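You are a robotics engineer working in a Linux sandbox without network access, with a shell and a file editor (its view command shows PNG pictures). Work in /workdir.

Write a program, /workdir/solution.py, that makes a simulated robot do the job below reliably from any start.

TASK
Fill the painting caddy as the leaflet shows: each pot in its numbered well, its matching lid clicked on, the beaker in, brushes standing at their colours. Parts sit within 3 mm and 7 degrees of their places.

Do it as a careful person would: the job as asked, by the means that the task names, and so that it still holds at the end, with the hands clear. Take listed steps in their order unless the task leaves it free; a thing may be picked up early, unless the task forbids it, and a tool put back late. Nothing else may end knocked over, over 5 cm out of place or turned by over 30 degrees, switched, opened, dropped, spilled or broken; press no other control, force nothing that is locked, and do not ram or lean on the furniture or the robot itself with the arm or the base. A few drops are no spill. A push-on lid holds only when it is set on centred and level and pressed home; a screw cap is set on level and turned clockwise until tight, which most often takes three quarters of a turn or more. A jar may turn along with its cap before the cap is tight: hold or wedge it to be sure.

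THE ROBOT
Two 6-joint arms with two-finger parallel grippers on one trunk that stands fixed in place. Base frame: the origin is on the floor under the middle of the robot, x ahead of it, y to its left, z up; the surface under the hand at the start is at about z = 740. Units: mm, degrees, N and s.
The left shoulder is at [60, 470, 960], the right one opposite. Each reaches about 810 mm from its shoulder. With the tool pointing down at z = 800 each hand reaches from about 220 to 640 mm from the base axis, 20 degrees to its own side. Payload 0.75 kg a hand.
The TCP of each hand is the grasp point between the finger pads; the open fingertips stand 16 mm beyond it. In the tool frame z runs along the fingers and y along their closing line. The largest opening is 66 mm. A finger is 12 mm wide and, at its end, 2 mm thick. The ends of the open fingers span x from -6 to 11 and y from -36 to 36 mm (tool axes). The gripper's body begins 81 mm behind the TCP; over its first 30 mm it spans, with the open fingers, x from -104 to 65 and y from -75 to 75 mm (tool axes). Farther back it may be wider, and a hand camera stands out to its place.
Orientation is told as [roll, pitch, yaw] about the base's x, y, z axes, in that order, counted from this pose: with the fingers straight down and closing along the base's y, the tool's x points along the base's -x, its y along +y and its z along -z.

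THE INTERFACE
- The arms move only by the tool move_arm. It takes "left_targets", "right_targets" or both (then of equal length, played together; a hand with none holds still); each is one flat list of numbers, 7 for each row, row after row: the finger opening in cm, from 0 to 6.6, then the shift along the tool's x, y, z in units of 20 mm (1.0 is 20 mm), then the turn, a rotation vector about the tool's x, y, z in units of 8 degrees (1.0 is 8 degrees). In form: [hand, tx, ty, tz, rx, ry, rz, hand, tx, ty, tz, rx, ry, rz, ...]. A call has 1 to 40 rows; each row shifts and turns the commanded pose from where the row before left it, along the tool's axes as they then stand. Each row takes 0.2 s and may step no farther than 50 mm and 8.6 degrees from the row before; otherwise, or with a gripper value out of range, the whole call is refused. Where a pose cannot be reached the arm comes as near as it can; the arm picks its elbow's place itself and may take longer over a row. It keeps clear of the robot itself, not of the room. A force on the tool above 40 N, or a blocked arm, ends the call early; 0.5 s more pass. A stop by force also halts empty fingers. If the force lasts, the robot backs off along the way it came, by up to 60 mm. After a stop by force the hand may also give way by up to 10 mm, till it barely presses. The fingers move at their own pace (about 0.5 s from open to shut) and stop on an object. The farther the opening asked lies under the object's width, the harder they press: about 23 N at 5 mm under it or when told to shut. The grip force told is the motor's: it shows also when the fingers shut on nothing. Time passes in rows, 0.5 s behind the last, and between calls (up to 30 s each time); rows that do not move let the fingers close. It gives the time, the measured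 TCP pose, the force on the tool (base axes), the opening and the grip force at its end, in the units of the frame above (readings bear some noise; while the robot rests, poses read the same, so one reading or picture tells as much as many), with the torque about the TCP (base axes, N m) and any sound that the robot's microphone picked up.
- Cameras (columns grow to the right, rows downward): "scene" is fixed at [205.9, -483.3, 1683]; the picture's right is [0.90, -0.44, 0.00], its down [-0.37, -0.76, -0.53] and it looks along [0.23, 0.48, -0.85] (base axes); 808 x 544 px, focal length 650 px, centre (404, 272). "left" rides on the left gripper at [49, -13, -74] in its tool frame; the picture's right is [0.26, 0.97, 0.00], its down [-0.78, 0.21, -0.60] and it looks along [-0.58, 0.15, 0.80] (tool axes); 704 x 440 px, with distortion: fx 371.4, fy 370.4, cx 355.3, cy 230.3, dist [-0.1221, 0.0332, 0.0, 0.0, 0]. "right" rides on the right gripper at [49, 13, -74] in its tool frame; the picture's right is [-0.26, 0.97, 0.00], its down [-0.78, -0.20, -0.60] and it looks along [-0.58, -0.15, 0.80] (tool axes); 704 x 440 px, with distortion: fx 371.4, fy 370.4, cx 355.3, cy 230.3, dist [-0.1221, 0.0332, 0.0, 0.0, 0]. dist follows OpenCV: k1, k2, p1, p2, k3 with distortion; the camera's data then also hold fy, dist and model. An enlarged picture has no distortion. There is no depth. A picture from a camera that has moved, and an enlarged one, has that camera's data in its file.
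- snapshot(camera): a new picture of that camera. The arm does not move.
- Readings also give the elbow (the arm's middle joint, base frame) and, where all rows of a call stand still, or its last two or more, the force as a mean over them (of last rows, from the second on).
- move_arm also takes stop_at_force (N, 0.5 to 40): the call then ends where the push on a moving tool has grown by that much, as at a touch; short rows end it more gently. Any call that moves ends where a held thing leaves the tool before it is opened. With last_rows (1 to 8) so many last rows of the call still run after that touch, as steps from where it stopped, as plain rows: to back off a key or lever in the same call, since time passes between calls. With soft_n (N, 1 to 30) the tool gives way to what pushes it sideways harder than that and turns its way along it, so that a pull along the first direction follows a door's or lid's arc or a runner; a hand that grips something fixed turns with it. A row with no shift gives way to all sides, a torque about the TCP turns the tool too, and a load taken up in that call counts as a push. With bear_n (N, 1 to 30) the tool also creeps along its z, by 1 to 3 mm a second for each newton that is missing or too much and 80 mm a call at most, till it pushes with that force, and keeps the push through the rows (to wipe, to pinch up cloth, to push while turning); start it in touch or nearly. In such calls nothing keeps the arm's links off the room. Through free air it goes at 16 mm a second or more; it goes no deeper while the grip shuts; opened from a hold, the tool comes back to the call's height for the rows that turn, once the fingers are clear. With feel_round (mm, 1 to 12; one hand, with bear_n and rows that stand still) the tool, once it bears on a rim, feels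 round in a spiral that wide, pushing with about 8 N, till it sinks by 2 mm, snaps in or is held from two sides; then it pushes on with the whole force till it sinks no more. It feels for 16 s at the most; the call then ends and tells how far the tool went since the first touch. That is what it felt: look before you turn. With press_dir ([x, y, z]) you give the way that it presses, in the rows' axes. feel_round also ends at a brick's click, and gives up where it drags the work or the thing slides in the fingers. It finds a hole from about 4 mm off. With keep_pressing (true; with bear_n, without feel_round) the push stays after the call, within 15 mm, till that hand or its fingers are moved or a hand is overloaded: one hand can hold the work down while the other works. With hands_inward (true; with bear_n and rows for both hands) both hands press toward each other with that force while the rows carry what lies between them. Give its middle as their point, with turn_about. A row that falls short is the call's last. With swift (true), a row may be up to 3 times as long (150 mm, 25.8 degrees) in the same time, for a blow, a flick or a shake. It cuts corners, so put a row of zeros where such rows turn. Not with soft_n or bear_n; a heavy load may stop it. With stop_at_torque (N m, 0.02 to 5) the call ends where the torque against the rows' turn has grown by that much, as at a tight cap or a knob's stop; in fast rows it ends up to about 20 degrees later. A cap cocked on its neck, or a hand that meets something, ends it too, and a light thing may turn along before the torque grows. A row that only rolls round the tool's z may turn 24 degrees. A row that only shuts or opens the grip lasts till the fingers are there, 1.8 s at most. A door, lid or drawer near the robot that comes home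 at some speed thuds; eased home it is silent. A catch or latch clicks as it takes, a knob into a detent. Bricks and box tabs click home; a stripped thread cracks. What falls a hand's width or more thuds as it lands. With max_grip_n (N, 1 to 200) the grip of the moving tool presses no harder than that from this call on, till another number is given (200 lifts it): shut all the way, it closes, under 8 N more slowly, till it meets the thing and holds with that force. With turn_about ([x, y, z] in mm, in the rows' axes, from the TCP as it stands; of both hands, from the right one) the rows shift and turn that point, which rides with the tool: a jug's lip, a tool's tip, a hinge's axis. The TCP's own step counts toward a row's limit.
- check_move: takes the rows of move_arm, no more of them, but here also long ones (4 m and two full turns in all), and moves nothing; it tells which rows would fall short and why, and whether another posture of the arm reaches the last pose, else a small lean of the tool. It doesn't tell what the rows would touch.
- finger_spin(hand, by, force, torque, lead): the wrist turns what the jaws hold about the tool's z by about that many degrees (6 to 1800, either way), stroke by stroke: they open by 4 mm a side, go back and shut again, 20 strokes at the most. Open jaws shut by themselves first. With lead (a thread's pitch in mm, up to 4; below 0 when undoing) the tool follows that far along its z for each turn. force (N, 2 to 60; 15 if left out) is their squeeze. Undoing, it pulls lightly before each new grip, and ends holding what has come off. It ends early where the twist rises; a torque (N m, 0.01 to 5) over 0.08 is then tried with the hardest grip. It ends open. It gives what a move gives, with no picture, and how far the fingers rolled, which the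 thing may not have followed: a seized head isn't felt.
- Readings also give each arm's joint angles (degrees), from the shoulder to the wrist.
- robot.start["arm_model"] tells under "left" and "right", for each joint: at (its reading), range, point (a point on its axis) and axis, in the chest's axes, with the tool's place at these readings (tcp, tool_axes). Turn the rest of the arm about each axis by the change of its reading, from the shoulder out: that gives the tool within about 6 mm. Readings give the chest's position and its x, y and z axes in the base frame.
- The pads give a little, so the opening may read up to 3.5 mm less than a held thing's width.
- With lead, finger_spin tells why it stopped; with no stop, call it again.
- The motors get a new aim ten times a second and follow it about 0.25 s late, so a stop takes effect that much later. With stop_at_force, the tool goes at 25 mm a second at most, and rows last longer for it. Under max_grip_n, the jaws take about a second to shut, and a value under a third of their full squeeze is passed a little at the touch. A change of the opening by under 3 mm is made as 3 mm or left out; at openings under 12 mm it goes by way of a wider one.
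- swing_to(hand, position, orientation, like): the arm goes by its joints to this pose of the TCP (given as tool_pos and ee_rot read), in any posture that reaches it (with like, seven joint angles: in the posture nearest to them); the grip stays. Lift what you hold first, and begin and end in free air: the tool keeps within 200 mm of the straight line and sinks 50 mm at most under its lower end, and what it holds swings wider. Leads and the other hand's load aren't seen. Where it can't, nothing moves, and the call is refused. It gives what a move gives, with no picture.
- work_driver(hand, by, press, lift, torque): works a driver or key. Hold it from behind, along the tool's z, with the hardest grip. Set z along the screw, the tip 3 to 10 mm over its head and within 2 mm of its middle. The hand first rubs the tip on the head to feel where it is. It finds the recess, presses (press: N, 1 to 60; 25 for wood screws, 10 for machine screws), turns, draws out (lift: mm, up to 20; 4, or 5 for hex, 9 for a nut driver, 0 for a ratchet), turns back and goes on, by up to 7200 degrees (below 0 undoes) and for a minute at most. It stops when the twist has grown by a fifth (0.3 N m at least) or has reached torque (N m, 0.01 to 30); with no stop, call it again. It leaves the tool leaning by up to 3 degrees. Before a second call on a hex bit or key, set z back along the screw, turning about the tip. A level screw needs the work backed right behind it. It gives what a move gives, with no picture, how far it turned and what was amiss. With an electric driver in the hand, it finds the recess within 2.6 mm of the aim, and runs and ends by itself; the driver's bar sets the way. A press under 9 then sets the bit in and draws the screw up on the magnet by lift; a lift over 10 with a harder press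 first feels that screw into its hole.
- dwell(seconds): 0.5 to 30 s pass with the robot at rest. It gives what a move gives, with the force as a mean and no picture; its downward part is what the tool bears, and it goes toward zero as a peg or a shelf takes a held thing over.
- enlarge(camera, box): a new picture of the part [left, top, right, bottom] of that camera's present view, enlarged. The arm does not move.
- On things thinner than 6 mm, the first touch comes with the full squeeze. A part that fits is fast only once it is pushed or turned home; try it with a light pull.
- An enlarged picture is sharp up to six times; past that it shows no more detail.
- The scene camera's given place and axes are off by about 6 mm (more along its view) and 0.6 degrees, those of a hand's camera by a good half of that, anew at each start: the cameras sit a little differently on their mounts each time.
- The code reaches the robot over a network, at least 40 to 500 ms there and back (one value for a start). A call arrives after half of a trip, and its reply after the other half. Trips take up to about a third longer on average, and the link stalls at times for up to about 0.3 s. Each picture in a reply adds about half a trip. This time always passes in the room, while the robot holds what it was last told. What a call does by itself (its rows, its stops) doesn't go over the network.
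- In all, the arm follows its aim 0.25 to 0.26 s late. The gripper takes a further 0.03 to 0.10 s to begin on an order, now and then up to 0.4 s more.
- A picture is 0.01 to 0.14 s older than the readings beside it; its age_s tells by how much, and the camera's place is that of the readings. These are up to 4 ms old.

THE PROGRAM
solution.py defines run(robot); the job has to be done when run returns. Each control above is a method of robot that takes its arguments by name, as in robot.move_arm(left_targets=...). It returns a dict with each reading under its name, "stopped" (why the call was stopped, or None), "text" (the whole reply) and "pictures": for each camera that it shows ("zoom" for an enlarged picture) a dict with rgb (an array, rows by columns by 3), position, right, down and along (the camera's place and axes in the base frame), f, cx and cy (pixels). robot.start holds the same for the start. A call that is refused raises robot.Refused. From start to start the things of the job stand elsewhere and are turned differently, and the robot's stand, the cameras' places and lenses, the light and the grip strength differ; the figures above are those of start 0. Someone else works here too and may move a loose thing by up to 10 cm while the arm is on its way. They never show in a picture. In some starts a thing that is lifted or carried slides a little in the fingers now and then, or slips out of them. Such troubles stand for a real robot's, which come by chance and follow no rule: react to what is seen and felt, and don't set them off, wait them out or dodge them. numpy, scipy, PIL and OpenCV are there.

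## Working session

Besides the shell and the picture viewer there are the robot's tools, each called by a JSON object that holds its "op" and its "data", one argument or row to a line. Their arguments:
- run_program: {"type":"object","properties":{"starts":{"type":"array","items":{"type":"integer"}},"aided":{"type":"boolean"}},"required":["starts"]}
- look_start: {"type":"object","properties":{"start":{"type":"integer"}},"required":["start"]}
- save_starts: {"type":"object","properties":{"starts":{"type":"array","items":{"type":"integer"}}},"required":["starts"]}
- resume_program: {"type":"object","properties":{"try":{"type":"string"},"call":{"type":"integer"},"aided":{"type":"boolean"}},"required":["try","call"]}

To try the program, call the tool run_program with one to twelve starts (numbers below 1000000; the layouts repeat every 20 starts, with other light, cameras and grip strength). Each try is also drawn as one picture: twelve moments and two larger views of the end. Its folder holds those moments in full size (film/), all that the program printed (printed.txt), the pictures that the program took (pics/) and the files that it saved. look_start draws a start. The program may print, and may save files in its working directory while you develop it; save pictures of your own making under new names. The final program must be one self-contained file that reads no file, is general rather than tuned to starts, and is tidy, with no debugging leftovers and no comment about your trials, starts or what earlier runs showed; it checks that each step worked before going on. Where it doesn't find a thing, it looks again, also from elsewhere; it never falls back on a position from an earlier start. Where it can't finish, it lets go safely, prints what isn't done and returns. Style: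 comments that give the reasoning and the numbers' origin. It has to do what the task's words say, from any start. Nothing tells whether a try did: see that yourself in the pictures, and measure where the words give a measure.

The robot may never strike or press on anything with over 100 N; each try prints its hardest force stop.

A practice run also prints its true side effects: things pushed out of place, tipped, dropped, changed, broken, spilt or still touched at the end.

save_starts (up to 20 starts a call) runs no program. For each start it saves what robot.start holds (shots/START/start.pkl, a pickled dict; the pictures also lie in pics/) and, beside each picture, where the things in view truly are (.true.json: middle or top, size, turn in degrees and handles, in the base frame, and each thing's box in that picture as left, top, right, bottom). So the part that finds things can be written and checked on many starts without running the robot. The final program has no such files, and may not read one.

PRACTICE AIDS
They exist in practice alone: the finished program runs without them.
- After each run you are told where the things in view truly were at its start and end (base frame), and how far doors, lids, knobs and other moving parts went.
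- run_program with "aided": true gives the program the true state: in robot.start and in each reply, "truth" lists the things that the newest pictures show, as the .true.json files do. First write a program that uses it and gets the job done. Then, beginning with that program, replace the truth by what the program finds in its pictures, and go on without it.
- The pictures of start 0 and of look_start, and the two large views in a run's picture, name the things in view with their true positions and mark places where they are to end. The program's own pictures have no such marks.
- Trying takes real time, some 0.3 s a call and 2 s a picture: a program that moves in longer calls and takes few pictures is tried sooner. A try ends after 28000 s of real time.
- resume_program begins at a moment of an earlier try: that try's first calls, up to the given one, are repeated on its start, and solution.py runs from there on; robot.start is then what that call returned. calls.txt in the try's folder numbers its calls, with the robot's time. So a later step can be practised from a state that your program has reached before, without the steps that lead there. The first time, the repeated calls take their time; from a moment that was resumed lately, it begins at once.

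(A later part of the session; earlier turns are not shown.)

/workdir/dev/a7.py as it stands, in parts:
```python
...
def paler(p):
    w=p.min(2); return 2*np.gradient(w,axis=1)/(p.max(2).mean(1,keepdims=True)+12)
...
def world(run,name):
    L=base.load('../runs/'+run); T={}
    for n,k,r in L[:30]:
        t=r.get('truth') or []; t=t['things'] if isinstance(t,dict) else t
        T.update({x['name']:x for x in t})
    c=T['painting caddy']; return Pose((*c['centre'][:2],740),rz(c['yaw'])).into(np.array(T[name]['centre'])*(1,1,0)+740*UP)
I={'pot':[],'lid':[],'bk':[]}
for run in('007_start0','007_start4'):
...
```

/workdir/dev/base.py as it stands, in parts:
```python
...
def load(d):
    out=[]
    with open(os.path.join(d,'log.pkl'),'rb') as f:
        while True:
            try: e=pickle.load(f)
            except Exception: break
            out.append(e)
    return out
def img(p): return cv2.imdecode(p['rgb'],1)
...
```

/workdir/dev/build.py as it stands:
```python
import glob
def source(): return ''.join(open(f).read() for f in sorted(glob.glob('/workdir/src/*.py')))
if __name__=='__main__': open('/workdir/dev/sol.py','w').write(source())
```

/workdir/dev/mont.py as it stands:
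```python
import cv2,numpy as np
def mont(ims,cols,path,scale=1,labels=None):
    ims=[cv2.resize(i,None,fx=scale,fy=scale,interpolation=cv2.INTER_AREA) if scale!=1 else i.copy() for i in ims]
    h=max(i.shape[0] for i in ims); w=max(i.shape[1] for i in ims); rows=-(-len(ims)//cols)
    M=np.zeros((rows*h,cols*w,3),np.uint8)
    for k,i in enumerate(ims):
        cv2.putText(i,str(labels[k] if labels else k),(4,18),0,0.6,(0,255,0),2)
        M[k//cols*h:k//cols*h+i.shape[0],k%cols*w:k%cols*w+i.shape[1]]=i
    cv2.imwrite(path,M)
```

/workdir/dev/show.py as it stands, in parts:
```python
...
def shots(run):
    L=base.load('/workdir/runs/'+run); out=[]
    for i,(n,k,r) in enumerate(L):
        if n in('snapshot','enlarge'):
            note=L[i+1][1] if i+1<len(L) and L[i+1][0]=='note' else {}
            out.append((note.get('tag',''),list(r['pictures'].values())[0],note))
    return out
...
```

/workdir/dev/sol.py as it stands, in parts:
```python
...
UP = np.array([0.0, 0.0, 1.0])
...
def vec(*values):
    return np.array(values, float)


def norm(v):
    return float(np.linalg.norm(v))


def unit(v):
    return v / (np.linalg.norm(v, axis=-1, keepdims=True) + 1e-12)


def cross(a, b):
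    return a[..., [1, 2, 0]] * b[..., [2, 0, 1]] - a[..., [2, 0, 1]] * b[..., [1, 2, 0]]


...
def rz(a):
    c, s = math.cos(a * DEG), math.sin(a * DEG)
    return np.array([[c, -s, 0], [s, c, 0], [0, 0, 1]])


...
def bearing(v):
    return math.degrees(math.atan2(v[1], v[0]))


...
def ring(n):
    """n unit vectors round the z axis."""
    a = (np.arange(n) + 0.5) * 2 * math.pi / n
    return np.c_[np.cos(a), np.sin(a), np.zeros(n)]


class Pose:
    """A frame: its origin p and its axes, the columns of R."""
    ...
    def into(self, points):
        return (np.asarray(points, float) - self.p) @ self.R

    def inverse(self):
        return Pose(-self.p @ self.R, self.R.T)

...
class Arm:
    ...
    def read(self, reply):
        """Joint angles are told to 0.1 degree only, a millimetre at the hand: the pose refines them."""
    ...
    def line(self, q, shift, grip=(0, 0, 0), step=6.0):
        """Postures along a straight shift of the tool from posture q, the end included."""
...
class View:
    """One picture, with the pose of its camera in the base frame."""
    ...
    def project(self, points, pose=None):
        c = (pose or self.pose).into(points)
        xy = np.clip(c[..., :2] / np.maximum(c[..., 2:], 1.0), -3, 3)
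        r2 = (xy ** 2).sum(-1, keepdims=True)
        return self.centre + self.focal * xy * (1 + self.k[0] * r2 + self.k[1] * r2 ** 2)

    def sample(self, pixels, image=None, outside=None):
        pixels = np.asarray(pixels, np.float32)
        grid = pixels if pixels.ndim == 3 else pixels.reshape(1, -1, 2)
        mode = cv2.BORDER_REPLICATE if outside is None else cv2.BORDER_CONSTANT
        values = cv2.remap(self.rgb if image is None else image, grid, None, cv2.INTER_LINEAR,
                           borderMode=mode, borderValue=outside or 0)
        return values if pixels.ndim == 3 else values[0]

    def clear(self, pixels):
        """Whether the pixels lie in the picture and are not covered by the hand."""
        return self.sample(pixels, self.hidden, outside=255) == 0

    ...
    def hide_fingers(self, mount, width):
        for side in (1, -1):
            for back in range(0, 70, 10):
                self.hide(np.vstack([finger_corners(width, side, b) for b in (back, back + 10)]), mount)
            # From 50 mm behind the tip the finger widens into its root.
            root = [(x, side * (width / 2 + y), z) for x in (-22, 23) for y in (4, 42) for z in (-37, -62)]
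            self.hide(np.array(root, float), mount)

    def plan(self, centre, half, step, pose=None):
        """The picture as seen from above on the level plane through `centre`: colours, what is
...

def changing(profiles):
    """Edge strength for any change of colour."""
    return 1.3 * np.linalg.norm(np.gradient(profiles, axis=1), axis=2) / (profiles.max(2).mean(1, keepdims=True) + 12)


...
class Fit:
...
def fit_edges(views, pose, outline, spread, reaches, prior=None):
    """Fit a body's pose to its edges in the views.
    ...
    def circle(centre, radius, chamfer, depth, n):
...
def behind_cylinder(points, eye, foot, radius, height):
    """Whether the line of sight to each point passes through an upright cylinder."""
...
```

View /workdir/tmp/m.png

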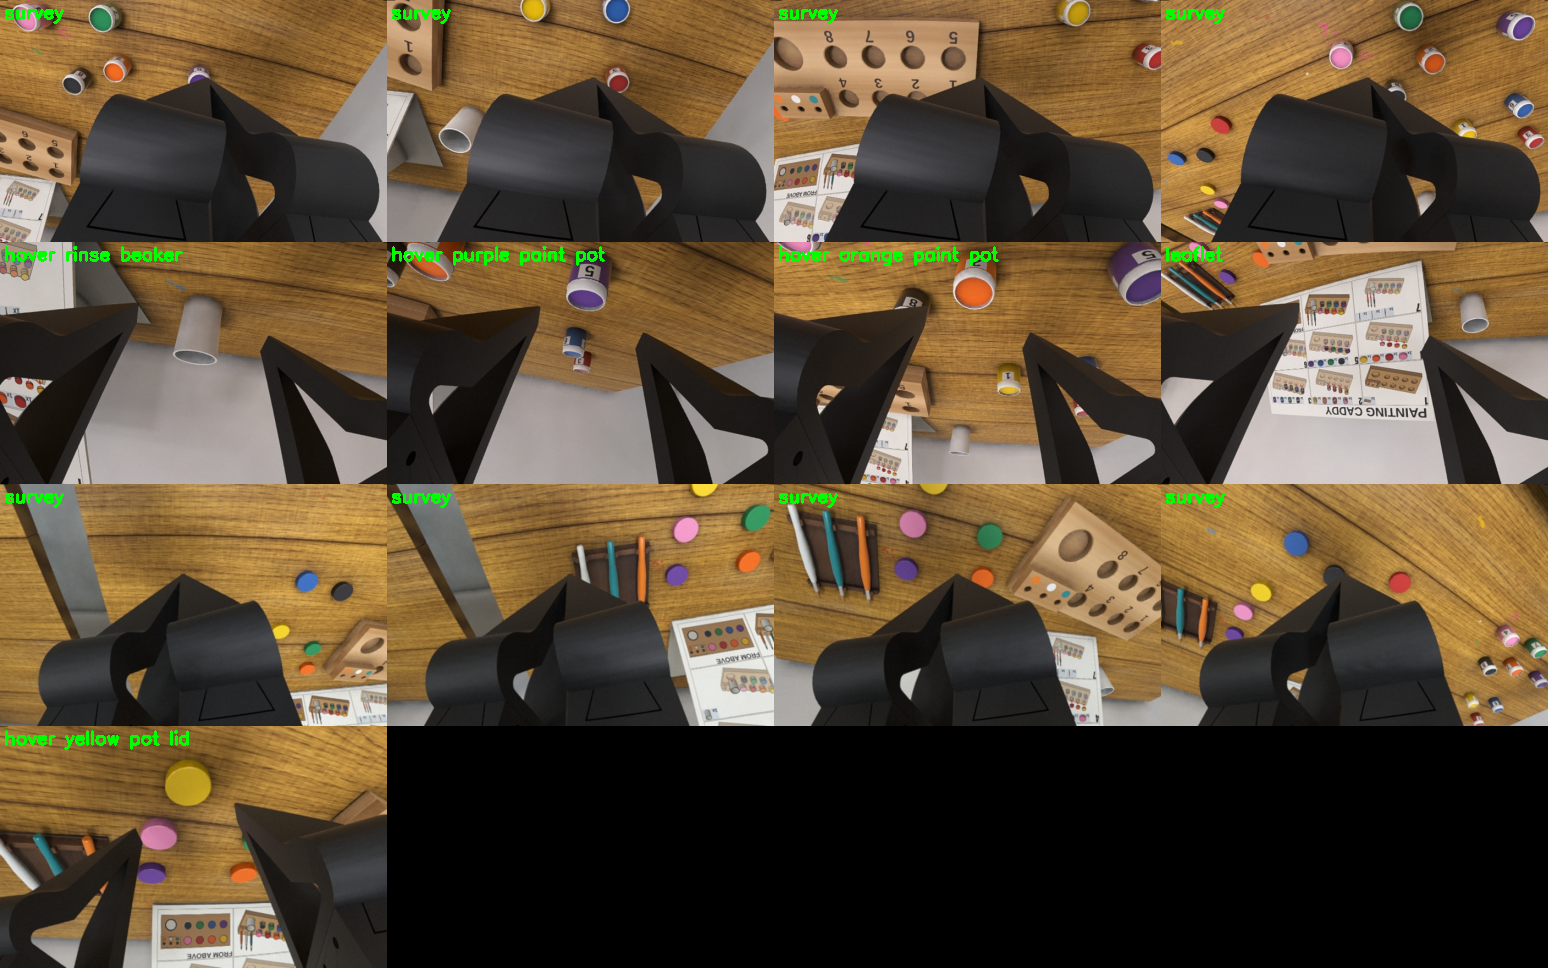

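```bash
cd /workdir/dev; python3 - <<'EOF'
s=open('a7.py').read()
s=s[:s.index("I={'pot'")]
s+='''
I=[]
for run in('008_start22','008_start23','008_start25','008_start27','008_start31','008_start39'):
    for t,p,n in show.shots(run):
        if t=='hover rinse beaker': I.append((t,p,n,run,n['caddy'].out(world(run,'rinse beaker'))))
a=fit(I,vec(24.3,23,0),lambda p:([(26,70,'far',1),(p[0],70,'near',-1),(p[1],p[2],'near',1)],[(p[1],0,26,70,1)]),'bk')
mont([i[0:330,150:560] for i in a],6,'../tmp/m.png',.65)
'''
open('a9.py','w').write(s)
EOF
python3 a9.py
cat > ../src/50_things.py <<'EOF'


# ---------------------------------------------------------------- pots, lids and the beaker

PAINTS = ("yellow", "orange", "red", "pink", "purple", "blue", "green", "black")     # wells 1 to 8
NEAR, FAR, RIM = (0.12, 1), (-1, -0.35), (-0.15, 1)     # how a wall must face the camera to show an edge


class Shape:
    """A round thing, its foot at the origin.

    rings: radius, height, where the edge shows, and +1 if it is white within, -1 if without, else 0.
    side:  radius and height at both ends of the wall, and +1 if it is white.
    mouth: the radius of the circle by which its top is found.
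    patch: radius and height of a ring on which its colour is read."""

    def __init__(self, name, radius, height, mouth, patch, rings, side):
        self.name, self.radius, self.height, self.mouth, self.patch = name, radius, height, mouth, patch
        self.rings, self.side = rings, side

    def outline(self, covers=(), sunk=0.0):
        """The outline for fit_edges, less what lies under the height `sunk` or behind the `covers`."""
        def outline(pose, view):
            eye, parts = pose.into(view.pose.p), []
            out = ring(48)
            for radius, z, (low, high), white in self.rings:
                points = radius * out + z * UP
                facing = (unit(eye - points) * out).sum(1)
                shown = (facing > low) & (facing < high)
                parts.append((points[shown], cross(UP, out[shown]) * (white or 1), white))
            r0, z0, r1, z1, white = self.side
            touch = (r0 + (r1 - r0) * (eye[2] - z0) / (z1 - z0)) / max(norm(eye[:2]), 1)
            for sign in (1, -1) if touch < 0.4 else ():
                out = rz(bearing(eye) + sign * math.degrees(math.acos(touch)))[:, 0]
                a, b = r0 * out + z0 * UP, r1 * out + z1 * UP
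                t = (np.arange(z0 + 1.5, z1 - 1, 2.5)[:, None] - z0) / (z1 - z0)
                parts.append((a + t * (b - a), np.tile(unit(b - a) * sign, (len(t), 1)), white))
            points, tangents = (np.vstack([part[i] for part in parts]) for i in (0, 1))
            white = np.concatenate([np.full(len(part[0]), part[2] != 0) for part in parts])
            shown = points[:, 2] > sunk
            points = pose.out(points)
            for foot, radius, height in covers:
                shown &= ~behind_cylinder(points, view.pose.p, foot, radius + 1, height + 1)
            white = white[shown, None]
            return points[shown], tangents[shown] @ pose.R.T, lambda p: np.where(white, paler(p), changing(p))
        return outline

    def fit(self, view, pose, spread, off, covers=(), sunk=0.0):
        """Fit its pose, which may be `off` mm from `pose`."""
        scale = view.focal[0] / norm(pose.p - view.pose.p)
        reaches = [max(2, round(off * scale * share)) for share in (1, 0.7, 0.45, 0.3, 0.2)] + [2]
        return fit_edges([view], pose, self.outline(covers, sunk), spread, reaches)

    def colours(self, view, pose, radius, z, facing=(-1, 1)):
        """The colours on a ring about its axis, where the camera sees them."""
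        out = ring(24)
        points = radius * out + z * UP
        cosine = (unit(pose.into(view.pose.p) - points) * out).sum(1)
        pixels = view.project(pose.out(points))
        return view.sample(pixels)[view.clear(pixels) & (cosine > facing[0]) & (cosine < facing[1])]


# Sizes measured in enlarged pictures. A pot has a coloured body, a white neck and paint 3 mm under its rim.
POT = Shape("pot", 16, 36, 14.0, (5, 34),
            [(14.55, 36, FAR, 1), (13.7, 36, RIM, -1), (16, 28, (-0.1, 1), 1), (16, 1.3, NEAR, 0)], (16, 2, 16, 27, 0))
LID = Shape("lid", 18, 11, 17.8, (11, 11),
            [(17.75, 10.6, (-1, 0), 0), (18.05, 10.2, (0, 1), 0), (18.05, 0, NEAR, 0)], (18.05, 0, 18.05, 10, 0))
BEAKER = Shape("beaker", 26, 70, 25.2, (12, 70),
               [(26, 70, (-1, -0.05), 1), (24.3, 70, NEAR, -1), (23, 0, NEAR, 1)], (23, 0, 26, 70, 1))


def circles(view, centre, half, radius):
    """Middles of circles of that radius on the level plane through `centre`, best first. Each cell votes
    with the direction of its edge, whatever the colours; the table's straight grain cancels out."""
    step = 1.5
    rgb, seen, cells = view.plan(centre, (half, half), step)
    logs = cv2.GaussianBlur(np.log(rgb + 15), (0, 0), 0.7)
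    slope = np.gradient(logs, axis=0) + 1j * np.gradient(logs, axis=1)
    seen = cv2.erode(seen.astype(np.uint8), np.ones((3, 3))).astype(np.float32)
    votes = (slope ** 2).sum(2) / ((abs(slope) ** 2).sum(2) + 0.05 ** 2) * seen
    n = int(radius / step) + 3
    offset = (np.arange(-n, n + 1)[:, None] + 1j * np.arange(-n, n + 1)) * step + 1e-9
    band = np.exp(-0.5 * ((abs(offset) - radius) / 1.0) ** 2)
    band /= band.sum()
    pattern = band * (offset / abs(offset)) ** 2

    def matched(image, kernel):
        return cv2.filter2D(image.astype(np.float32), -1, kernel, borderType=cv2.BORDER_CONSTANT)

    shown = matched(seen, band)
    score = (matched(votes.real, pattern.real) + matched(votes.imag, pattern.imag)) / np.maximum(shown, 0.8)
    peaks = np.argwhere((score > 0.33) & (shown > 0.6) & (score >= cv2.dilate(score, np.ones((9, 9)))))
    return sorted(((float(score[i, j]), cells[i, j]) for i, j in peaks), key=lambda peak: -peak[0])
EOF
python3 - <<'EOF'
s=open('/workdir/src/30_camera.py').read()
s=s.replace('''def changing(profiles):''','''def paler(profiles):
    """Edge strength where the picture turns white along the profiles: its weakest channel rises."""
    return 2 * np.gradient(profiles.min(2), axis=1) / (profiles.max(2).mean(1, keepdims=True) + 12)


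def changing(profiles):''')
open('/workdir/src/30_camera.py','w').write(s)
EOF
python3 build.py
cat > t2.py <<'EOF'
from sol import *
import base,show,glob,pickle,time
np.set_printoptions(precision=2,suppress=True,linewidth=200)
def mk(p,n):
    p=dict(p); p['rgb']=base.img(p)[...,::-1]; v=View(p,n['eye']); v.hide_fingers(n['mount'],n['width']); return v
if __name__=='__main__':
  out=[]
  for d in sorted(glob.glob('../runs/008_*')):
    run=d.split('/')[-1]; last=base.load(d)[-1][1]; T=last['T']; C=last['final']; c=T['painting caddy']; P=Pose((*c['centre'][:2],740),rz(c['yaw']))
    W={n:C.out(P.into(t['centre'])) for n,t in T.items()}; t0=time.time()
    for k,(t,p,n) in enumerate(show.shots(run)):
        if t in('cal','leaflet') and k not in(4,9): continue
        v=mk(p,n)
        for sh in(POT,LID,BEAKER):
            for sc,top in circles(v,vec(560,(330 if n['side']=='left' else -200),740+sh.height),330,sh.mouth)[:20]:
                if (abs(C.into(top)[:2])<(165,80)).all(): continue
                f=sh.fit(v,Pose(top-sh.height*UP),(4,4,1,.2,.2,.01),2.5)
                near=min(W,key=lambda m:norm((W[m]-f.pose.p)[:2])); e=(f.pose.p-W[near])[:2]
                out.append(dict(run=run,k=k,tag=t,shape=sh.name,score=sc,agree=f.agree,vis=f.visible,near=near,e=e,p=f.pose.p,dist=norm(top-v.pose.p),elev=math.degrees(math.asin(unit(v.pose.p-top)[2])),
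                    col=sh.colours(v,f.pose,*sh.patch),px=v.project(top),neck=sh.colours(v,f.pose,sh.radius-1,sh.height-4,(.15,1)),tab=np.median(v.rgb[v.hidden==0],0)))
    print(run,len(out),time.time()-t0)
  pickle.dump(out,open('../tmp/det.pkl','wb'))
EOF
python3 t2.py
```

```text
bk [24.   23.6  -0.04] [-0.97  0.01 -1.45  0.78  0.21 -0.18 -2.2   0.43  2.63 -0.8  -2.32  0.08  0.    0.   -0.24 -0.   -0.   -0.67 -0.    0.   -0.64  0.    0.    0.3  -0.    0.    0.3   0.   -0.   -0.29] 0.0542660484856532
008_start22 133 5.077516794204712
008_start23 343 6.580631732940674
008_start25 584 6.768321990966797
008_start26 807 6.784639596939087
008_start27 995 6.199862480163574
008_start29 1176 5.716992616653442
008_start30 1369 5.878895998001099
008_start31 1534 5.674423456192017
008_start33 1745 6.479568004608154
008_start39 1978 6.997923135757446
```

View /workdir/tmp/m.png

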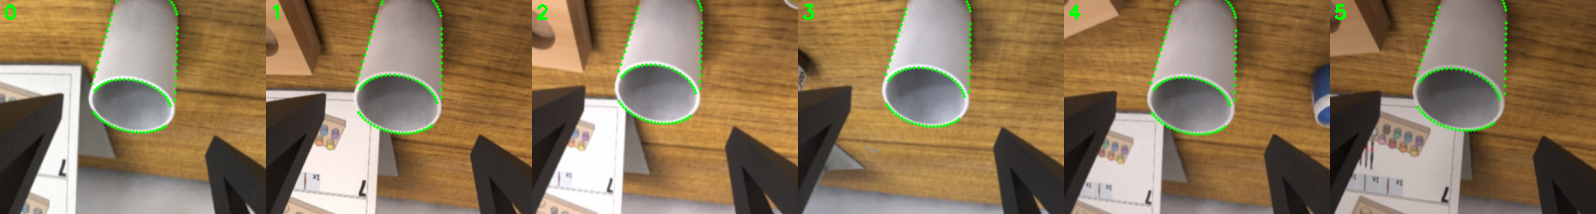

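```bash
cd /workdir/dev; sed -i 's/(24.3, 70, NEAR, -1), (23, 0, NEAR, 1)\], (23, 0, 26, 70, 1)/(24, 70, NEAR, -1), (23.5, 0.5, NEAR, 1)], (23.5, 0, 26, 70, 1)/' ../src/50_things.py; python3 build.py; cat > t3.py <<'EOF'
from t2 import *
from mont import mont
D=pickle.load(open('../tmp/det.pkl','rb'))
key={'pot':'paint pot','lid':'pot lid','beaker':'beaker'}
for sh in key:
    A=[d for d in D if d['shape']==sh]
    for d in A: d['true']=key[sh] in d['near'] and norm(d['e'])<9; d['share']=d['agree']/max(1,d['vis'])
    for nm,B in(('true',[d for d in A if d['true']]),('other',[d for d in A if not d['true']])):
        print(sh,nm,len(B),'score',np.percentile([d['score'] for d in B],[2,10,50,90,98]),'share',np.percentile([d['share'] for d in B],[2,10,50,90,98]),'err',np.percentile([norm(d['e']) for d in B],[50,90,98]))
# picture of the doubtful ones
ims=[];lab=[];S={}
def crop(d):
    if d['run'] not in S: S[d['run']]=show.shots(d['run'])
    im=base.img(S[d['run']][d['k']][1]); r=int(371/d['dist']*45); return cv2.resize(cv2.getRectSubPix(im,(2*r,2*r),tuple(map(float,d['px']))),(100,100))
for sh in key:
    B=sorted([d for d in D if d['shape']==sh and d['true']],key=lambda d:d['share']*d['score'])[:15]
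    F=sorted([d for d in D if d['shape']==sh and not d['true']],key=lambda d:-d['share']*d['score'])
    F=F[:15] if sh!='lid' else F[::len(F)//30][:30]
    for d in B+F: ims.append(crop(d)); lab.append('%d %d'%(d['score']*100,d['share']*100))
mont(ims,15,'../tmp/m.png',1,lab)
EOF
python3 t3.py
```

```text
pot true 183 score [0.64 0.77 0.9  0.93 0.95] share [0.44 0.78 0.89 0.95 0.97] err [1.88 4.35 6.11]
pot other 655 score [0.33 0.34 0.44 0.75 0.84] share [0.1  0.16 0.27 0.39 0.45] err [ 49.1  111.92 176.57]
lid true 49 score [0.51 0.66 0.83 0.92 0.95] share [0.31 0.75 0.95 1.   1.  ] err [2.19 5.13 7.81]
lid other 827 score [0.33 0.35 0.47 0.91 0.95] share [0.27 0.35 0.54 0.93 1.  ] err [ 40.56 120.61 193.07]
beaker true 26 score [0.57 0.74 0.89 0.93 0.93] share [0.79 0.82 0.93 0.96 1.  ] err [2.01 3.3  5.25]
beaker other 238 score [0.33 0.33 0.36 0.43 0.47] share [0.   0.09 0.18 0.26 0.35] err [ 47.16 100.14 124.46]
```

View /workdir/tmp/m.png

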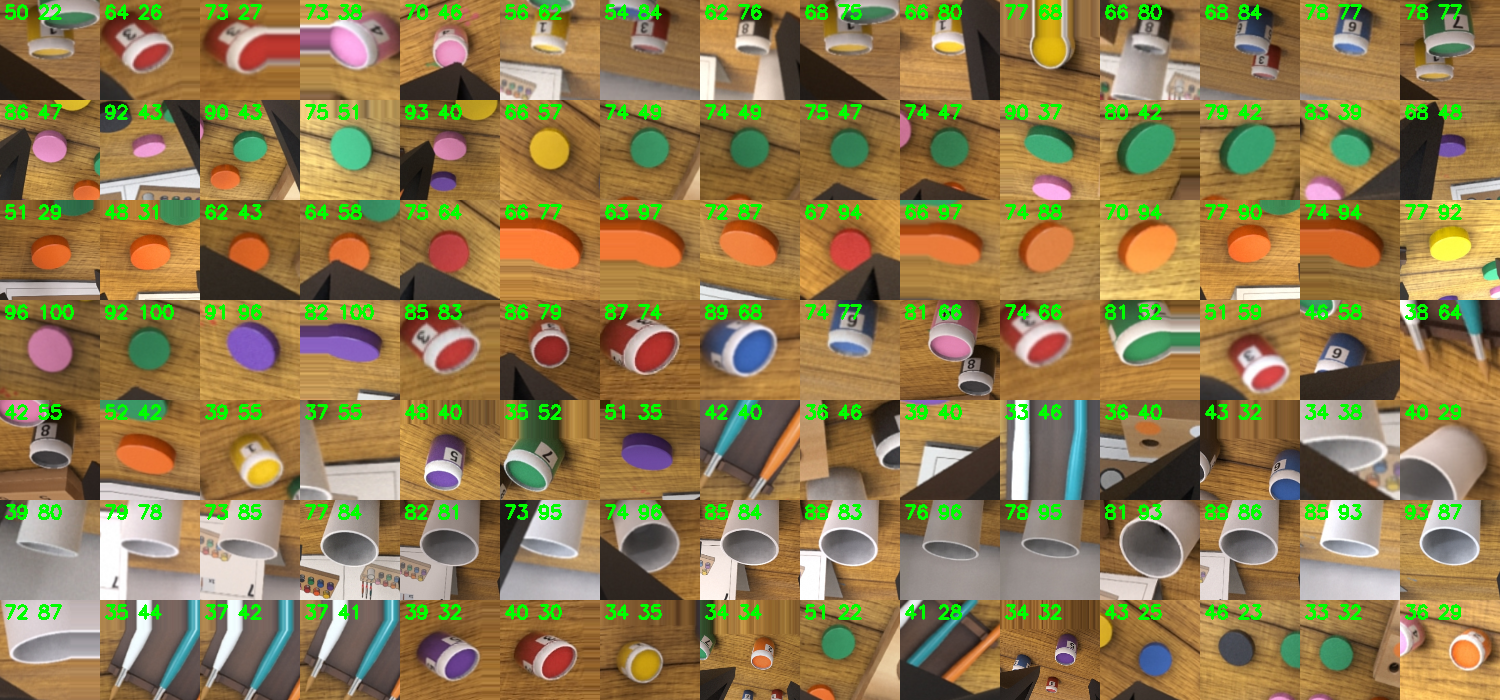

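```bash
cd /workdir/dev; cat > t4.py <<'EOF'
from t2 import *
from mont import mont
D=pickle.load(open('../tmp/det.pkl','rb'))
def feat(c,t=None):
    l=np.log(c+10); return vec(l[0]-l[1],l[2]-l[1],l.mean())
print('table',np.percentile([feat(d['tab']) for d in D],[2,50,98],axis=0).T.tolist())
for c in PAINTS:
    A=[d for d in D if d['shape']=='pot' and d['near']==c+' paint pot' and norm(d['e'])<9 and d['agree']>.6*d['vis'] and len(d['col'])>10 and d['elev']>28]
    F=np.array([feat(np.median(d['col'],0)) for d in A]); print(c,len(A),np.median([np.median(d['col'],0) for d in A],0),F.mean(0),F.min(0),F.max(0))
N=np.array([feat(np.median(d['neck'],0)) for d in D if d['shape']=='pot' and 'paint pot' in d['near'] and norm(d['e'])<9 and d['agree']>.6*d['vis'] and len(d['neck'])>3]); print('neck',np.percentile(N,[1,50,99],axis=0).T)
A=[d for d in D if d['shape']=='lid' and d['p'][1]<60 and d['agree']>.8*d['vis'] and d['score']>.6 and len(d['col'])>10]
im=np.full((500,700,3),255,np.uint8)
for d in A:
    c=np.median(d['col'],0); f=feat(c); cv2.circle(im,(int(300+f[0]*200),int(220-f[1]*130)),4,tuple(map(int,c[::-1])),-1)
for d in D:
    if d['shape']=='pot' and 'paint pot' in d['near'] and norm(d['e'])<9 and d['agree']>.6*d['vis'] and len(d['col'])>10:
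        c=np.median(d['col'],0); f=feat(c); cv2.drawMarker(im,(int(300+f[0]*200),int(220-f[1]*130)),tuple(map(int,c[::-1])),cv2.MARKER_CROSS,8)
    f=feat(d['tab']); cv2.circle(im,(int(300+f[0]*200),int(220-f[1]*130)),1,(0,0,0),-1)
from scipy.cluster.vq import kmeans2
F=np.array([feat(np.median(d['col'],0)) for d in A]); init=np.array([feat(vec(*c)) for c in((230,200,40),(240,120,40),(200,50,50),(230,140,190),(110,60,160),(50,100,190),(50,150,90),(55,55,60))])
k,l=kmeans2(F*(1,1,.4),init*(1,1,.4),minit='matrix')
for i,c in enumerate(PAINTS): print('lid',c,(l==i).sum(),np.median([np.median(d['col'],0) for d,j in zip(A,l) if j==i],0),F[l==i].mean(0),F[l==i].min(0),F[l==i].max(0))
# leaflets
L=[]
for d in sorted(glob.glob('../runs/008_*')):
    S=show.shots(d.split('/')[-1]); n=[s for s in S if s[0]=='survey'][5]; 
    t,p,n=[s for s in S if s[0]=='leaflet'][0]; L.append(cv2.rotate(base.img(p)[20:330,150:560],cv2.ROTATE_180))
mont(L,5,'../tmp/b.png',.78); b=cv2.imread('../tmp/b.png'); mont([b,im],1,'../tmp/m.png',1,['',''])
EOF
python3 t4.py
```

```text
table [[0.16284465789794922, 0.27227306365966797, 0.33135509490966797], [-0.6568880081176758, -0.5657649040222168, -0.3119797706604004], [4.635174751281738, 4.836347579956055, 5.183075428009033]]
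yellow 22 [244.03 202.63  42.85] [ 0.15 -1.51  4.9 ] [ 0.   -2.64  4.55] [ 0.24 -0.94  5.19]
orange 23 [240.77 108.75  39.78] [ 0.72 -0.9   4.72] [ 0.45 -1.14  4.38] [ 0.82 -0.62  5.04]
red 21 [187.55  57.53  52.9 ] [ 1.07 -0.07  4.53] [ 0.99 -0.13  4.3 ] [ 1.17 -0.01  4.82]
pink 14 [248.57 155.27 203.33] [0.44 0.25 5.33] [0.2  0.19 5.14] [0.52 0.29 5.51]
purple 18 [106.04  65.84 146.62] [0.4  0.72 4.71] [0.31 0.61 4.47] [0.47 0.83 4.91]
blue 25 [ 60.03 104.35 177.05] [-0.47  0.51  4.73] [-0.62  0.45  4.52] [-0.37  0.55  4.92]
green 21 [ 56.45 144.75  93.58] [-0.86 -0.4   4.61] [-0.99 -0.46  4.31] [-0.76 -0.31  4.81]
black 10 [56.97 55.45 58.52] [0.04 0.04 4.16] [ 0.01 -0.02  3.89] [0.06 0.09 4.33]
neck [[-0.    0.05  0.1 ]
 [-0.08 -0.01  0.03]
 [ 5.03  5.38  5.56]]
lid yellow 14 [240.93 224.66  70.93] [ 0.09 -1.1   5.08] [-0.   -1.39  4.72] [ 0.21 -0.73  5.31]
lid orange 18 [233.48 116.95  52.46] [ 0.63 -0.72  4.79] [ 0.32 -0.91  4.41] [ 0.77 -0.43  5.04]
lid red 10 [214.35  73.33  72.52] [ 0.98 -0.02  4.76] [ 0.88 -0.11  4.66] [1.04 0.03 4.94]
lid pink 29 [241.36 167.13 219.57] [0.35 0.24 5.36] [0.08 0.08 5.09] [0.53 0.4  5.55]
lid purple 23 [123.83  83.89 180.16] [0.35 0.69 4.88] [0.27 0.61 4.63] [0.41 0.74 5.17]
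lid blue 13 [ 71.23 118.37 191.77] [-0.44  0.48  4.84] [-0.51  0.41  4.71] [-0.32  0.52  5.03]
lid green 27 [ 64.48 159.53 109.22] [-0.87 -0.36  4.75] [-0.95 -0.45  4.48] [-0.75 -0.29  5.07]
lid black 8 [70.55 71.88 79.54] [0.01 0.03 4.43] [-0.1  -0.35  4.27] [0.31 0.11 4.66]
```

View /workdir/tmp/m.png

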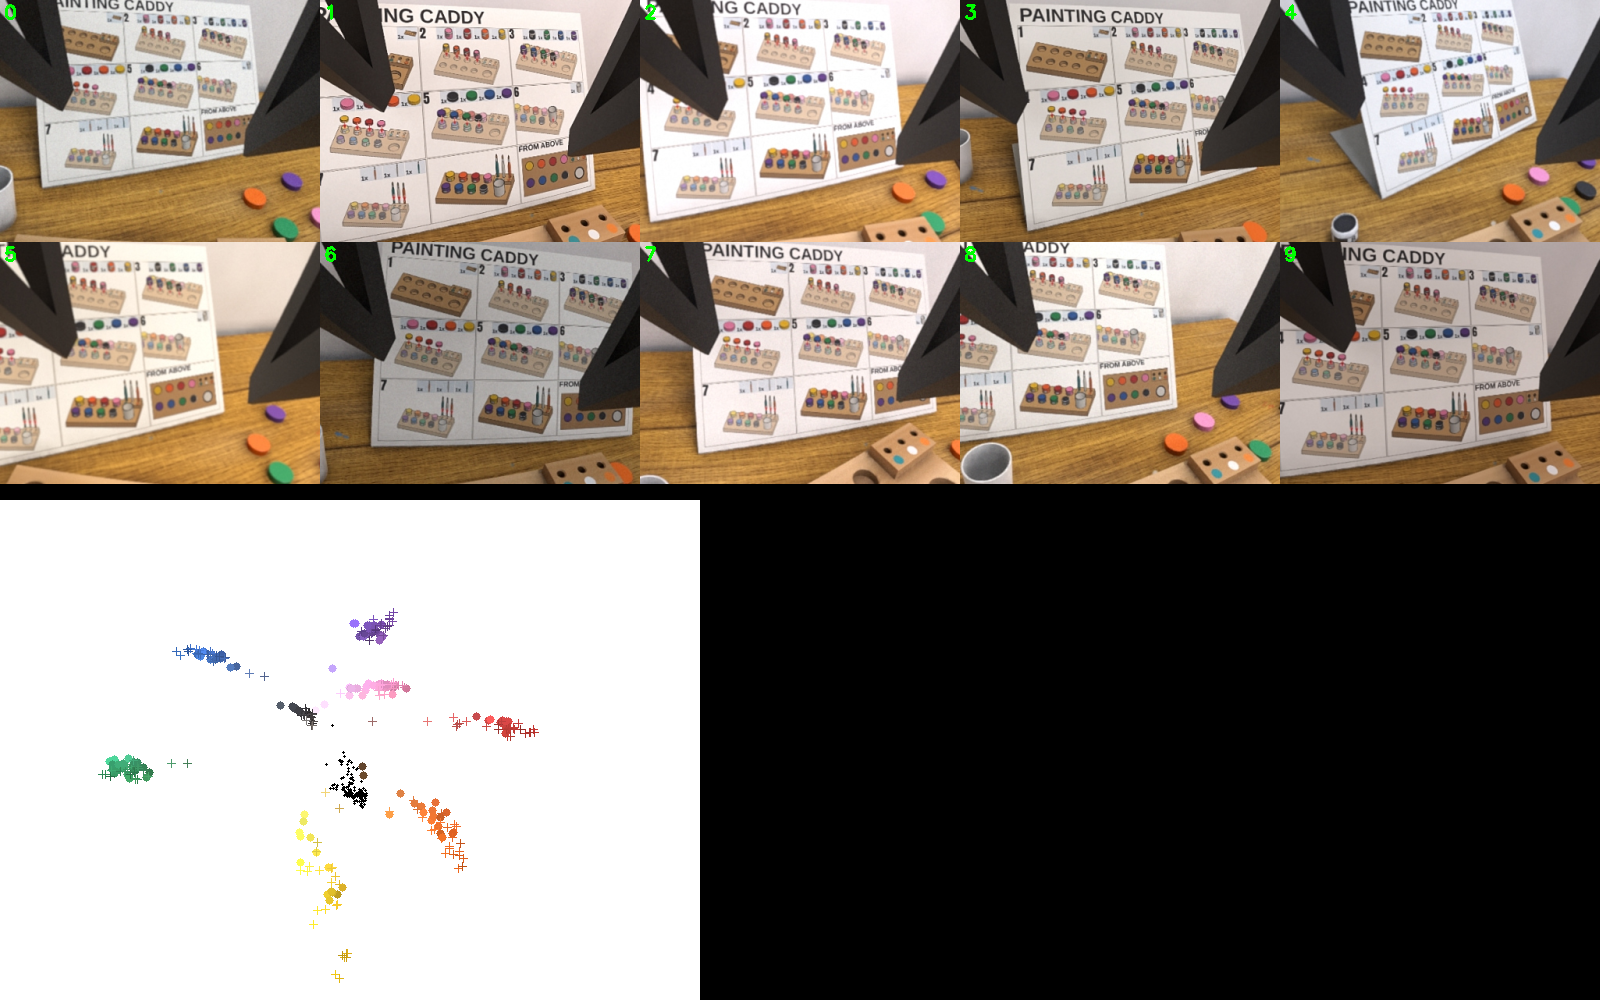

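```bash
cd /workdir/dev; cat > a10.py <<'EOF'
from t2 import *
from mont import mont
ims=[]
for run in('007_start4','007_start0'):
    L=base.load('../runs/'+run); T={}
    for n,k,r in L[:30]:
        t=r.get('truth') or []; t=t['things'] if isinstance(t,dict) else t
        T.update({x['name']:x for x in t})
    c=T['painting caddy']; P=Pose((*c['centre'][:2],740),rz(c['yaw'])); b=T['teal class brush']
    S=[s for s in show.shots(run) if s[0].startswith('brush')]
    for t,p,n in (S[2],S[4],S[5]):
        v=mk(p,n); B=n['caddy']*P.inverse()*Pose(b['centre'],rz(b['yaw']+90))
        s,w=np.meshgrid(np.arange(-90,90,.125),np.arange(-12,12,.125)); im=v.sample(v.project(B.out(np.dstack([s,w,0*s]))))
        m=np.clip((im[...,1]-im[...,0]+10)/50,0,1); wd=(m>.5).sum(0)/8; on=np.nonzero(wd>2)[0]
        print(t,'teal from',on[0]/8-90,'to',on[-1]/8-90,'w',wd[on[0]+np.array([4,8,16,24,40]+list(range(80,on[-1]-on[0],80)))])
        im=np.ascontiguousarray(im[...,::-1].astype(np.uint8))
        for x in range(0,1440,80): cv2.line(im,(x,0),(x,10),(0,255,0))
        ims.append(im)
mont(ims[1:3]+ims[4:],1,'../tmp/m.png')
EOF
python3 a10.py
```

```text
brush teal from -75.875 to 50.75 w [ 6.62  7.38  8.38  9.    9.    9.38  9.5   9.62 10.   11.38 12.88 13.12 13.12 13.38 13.   11.    9.12]
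brush teal from -75.75 to 48.25 w [ 6.12  7.25  8.5   8.88  9.12  9.25  9.75 10.25 11.   12.38 14.   13.88 13.88 13.88 13.12 11.25  9.62]
brushz teal from -82.5 to 47.875 w [ 2.88  3.5   4.88  6.25  8.88 13.62  9.25  9.38  9.5  10.75 12.25 13.5  13.38 13.5  13.38 12.   10.    4.75]
brush teal from -79.625 to 43.375 w [ 6.5   7.25  8.38  8.75  8.88  9.12  9.25  9.25  9.88 11.25 12.62 12.62 12.5  12.88 11.88 10.12  7.75]
brush teal from -78.75 to 43.625 w [ 6.5   7.38  8.25  8.62  8.75  9.    9.38  9.5  10.25 11.75 13.12 13.12 13.   13.25 12.38 10.5   8.25]
brushz teal from -90.0 to 43.625 w [ 8.88  8.88  9.    9.    9.    9.12  8.75  9.12  9.12  9.62 11.25 12.75 13.   13.   12.88 12.25 10.25  8.25]
```

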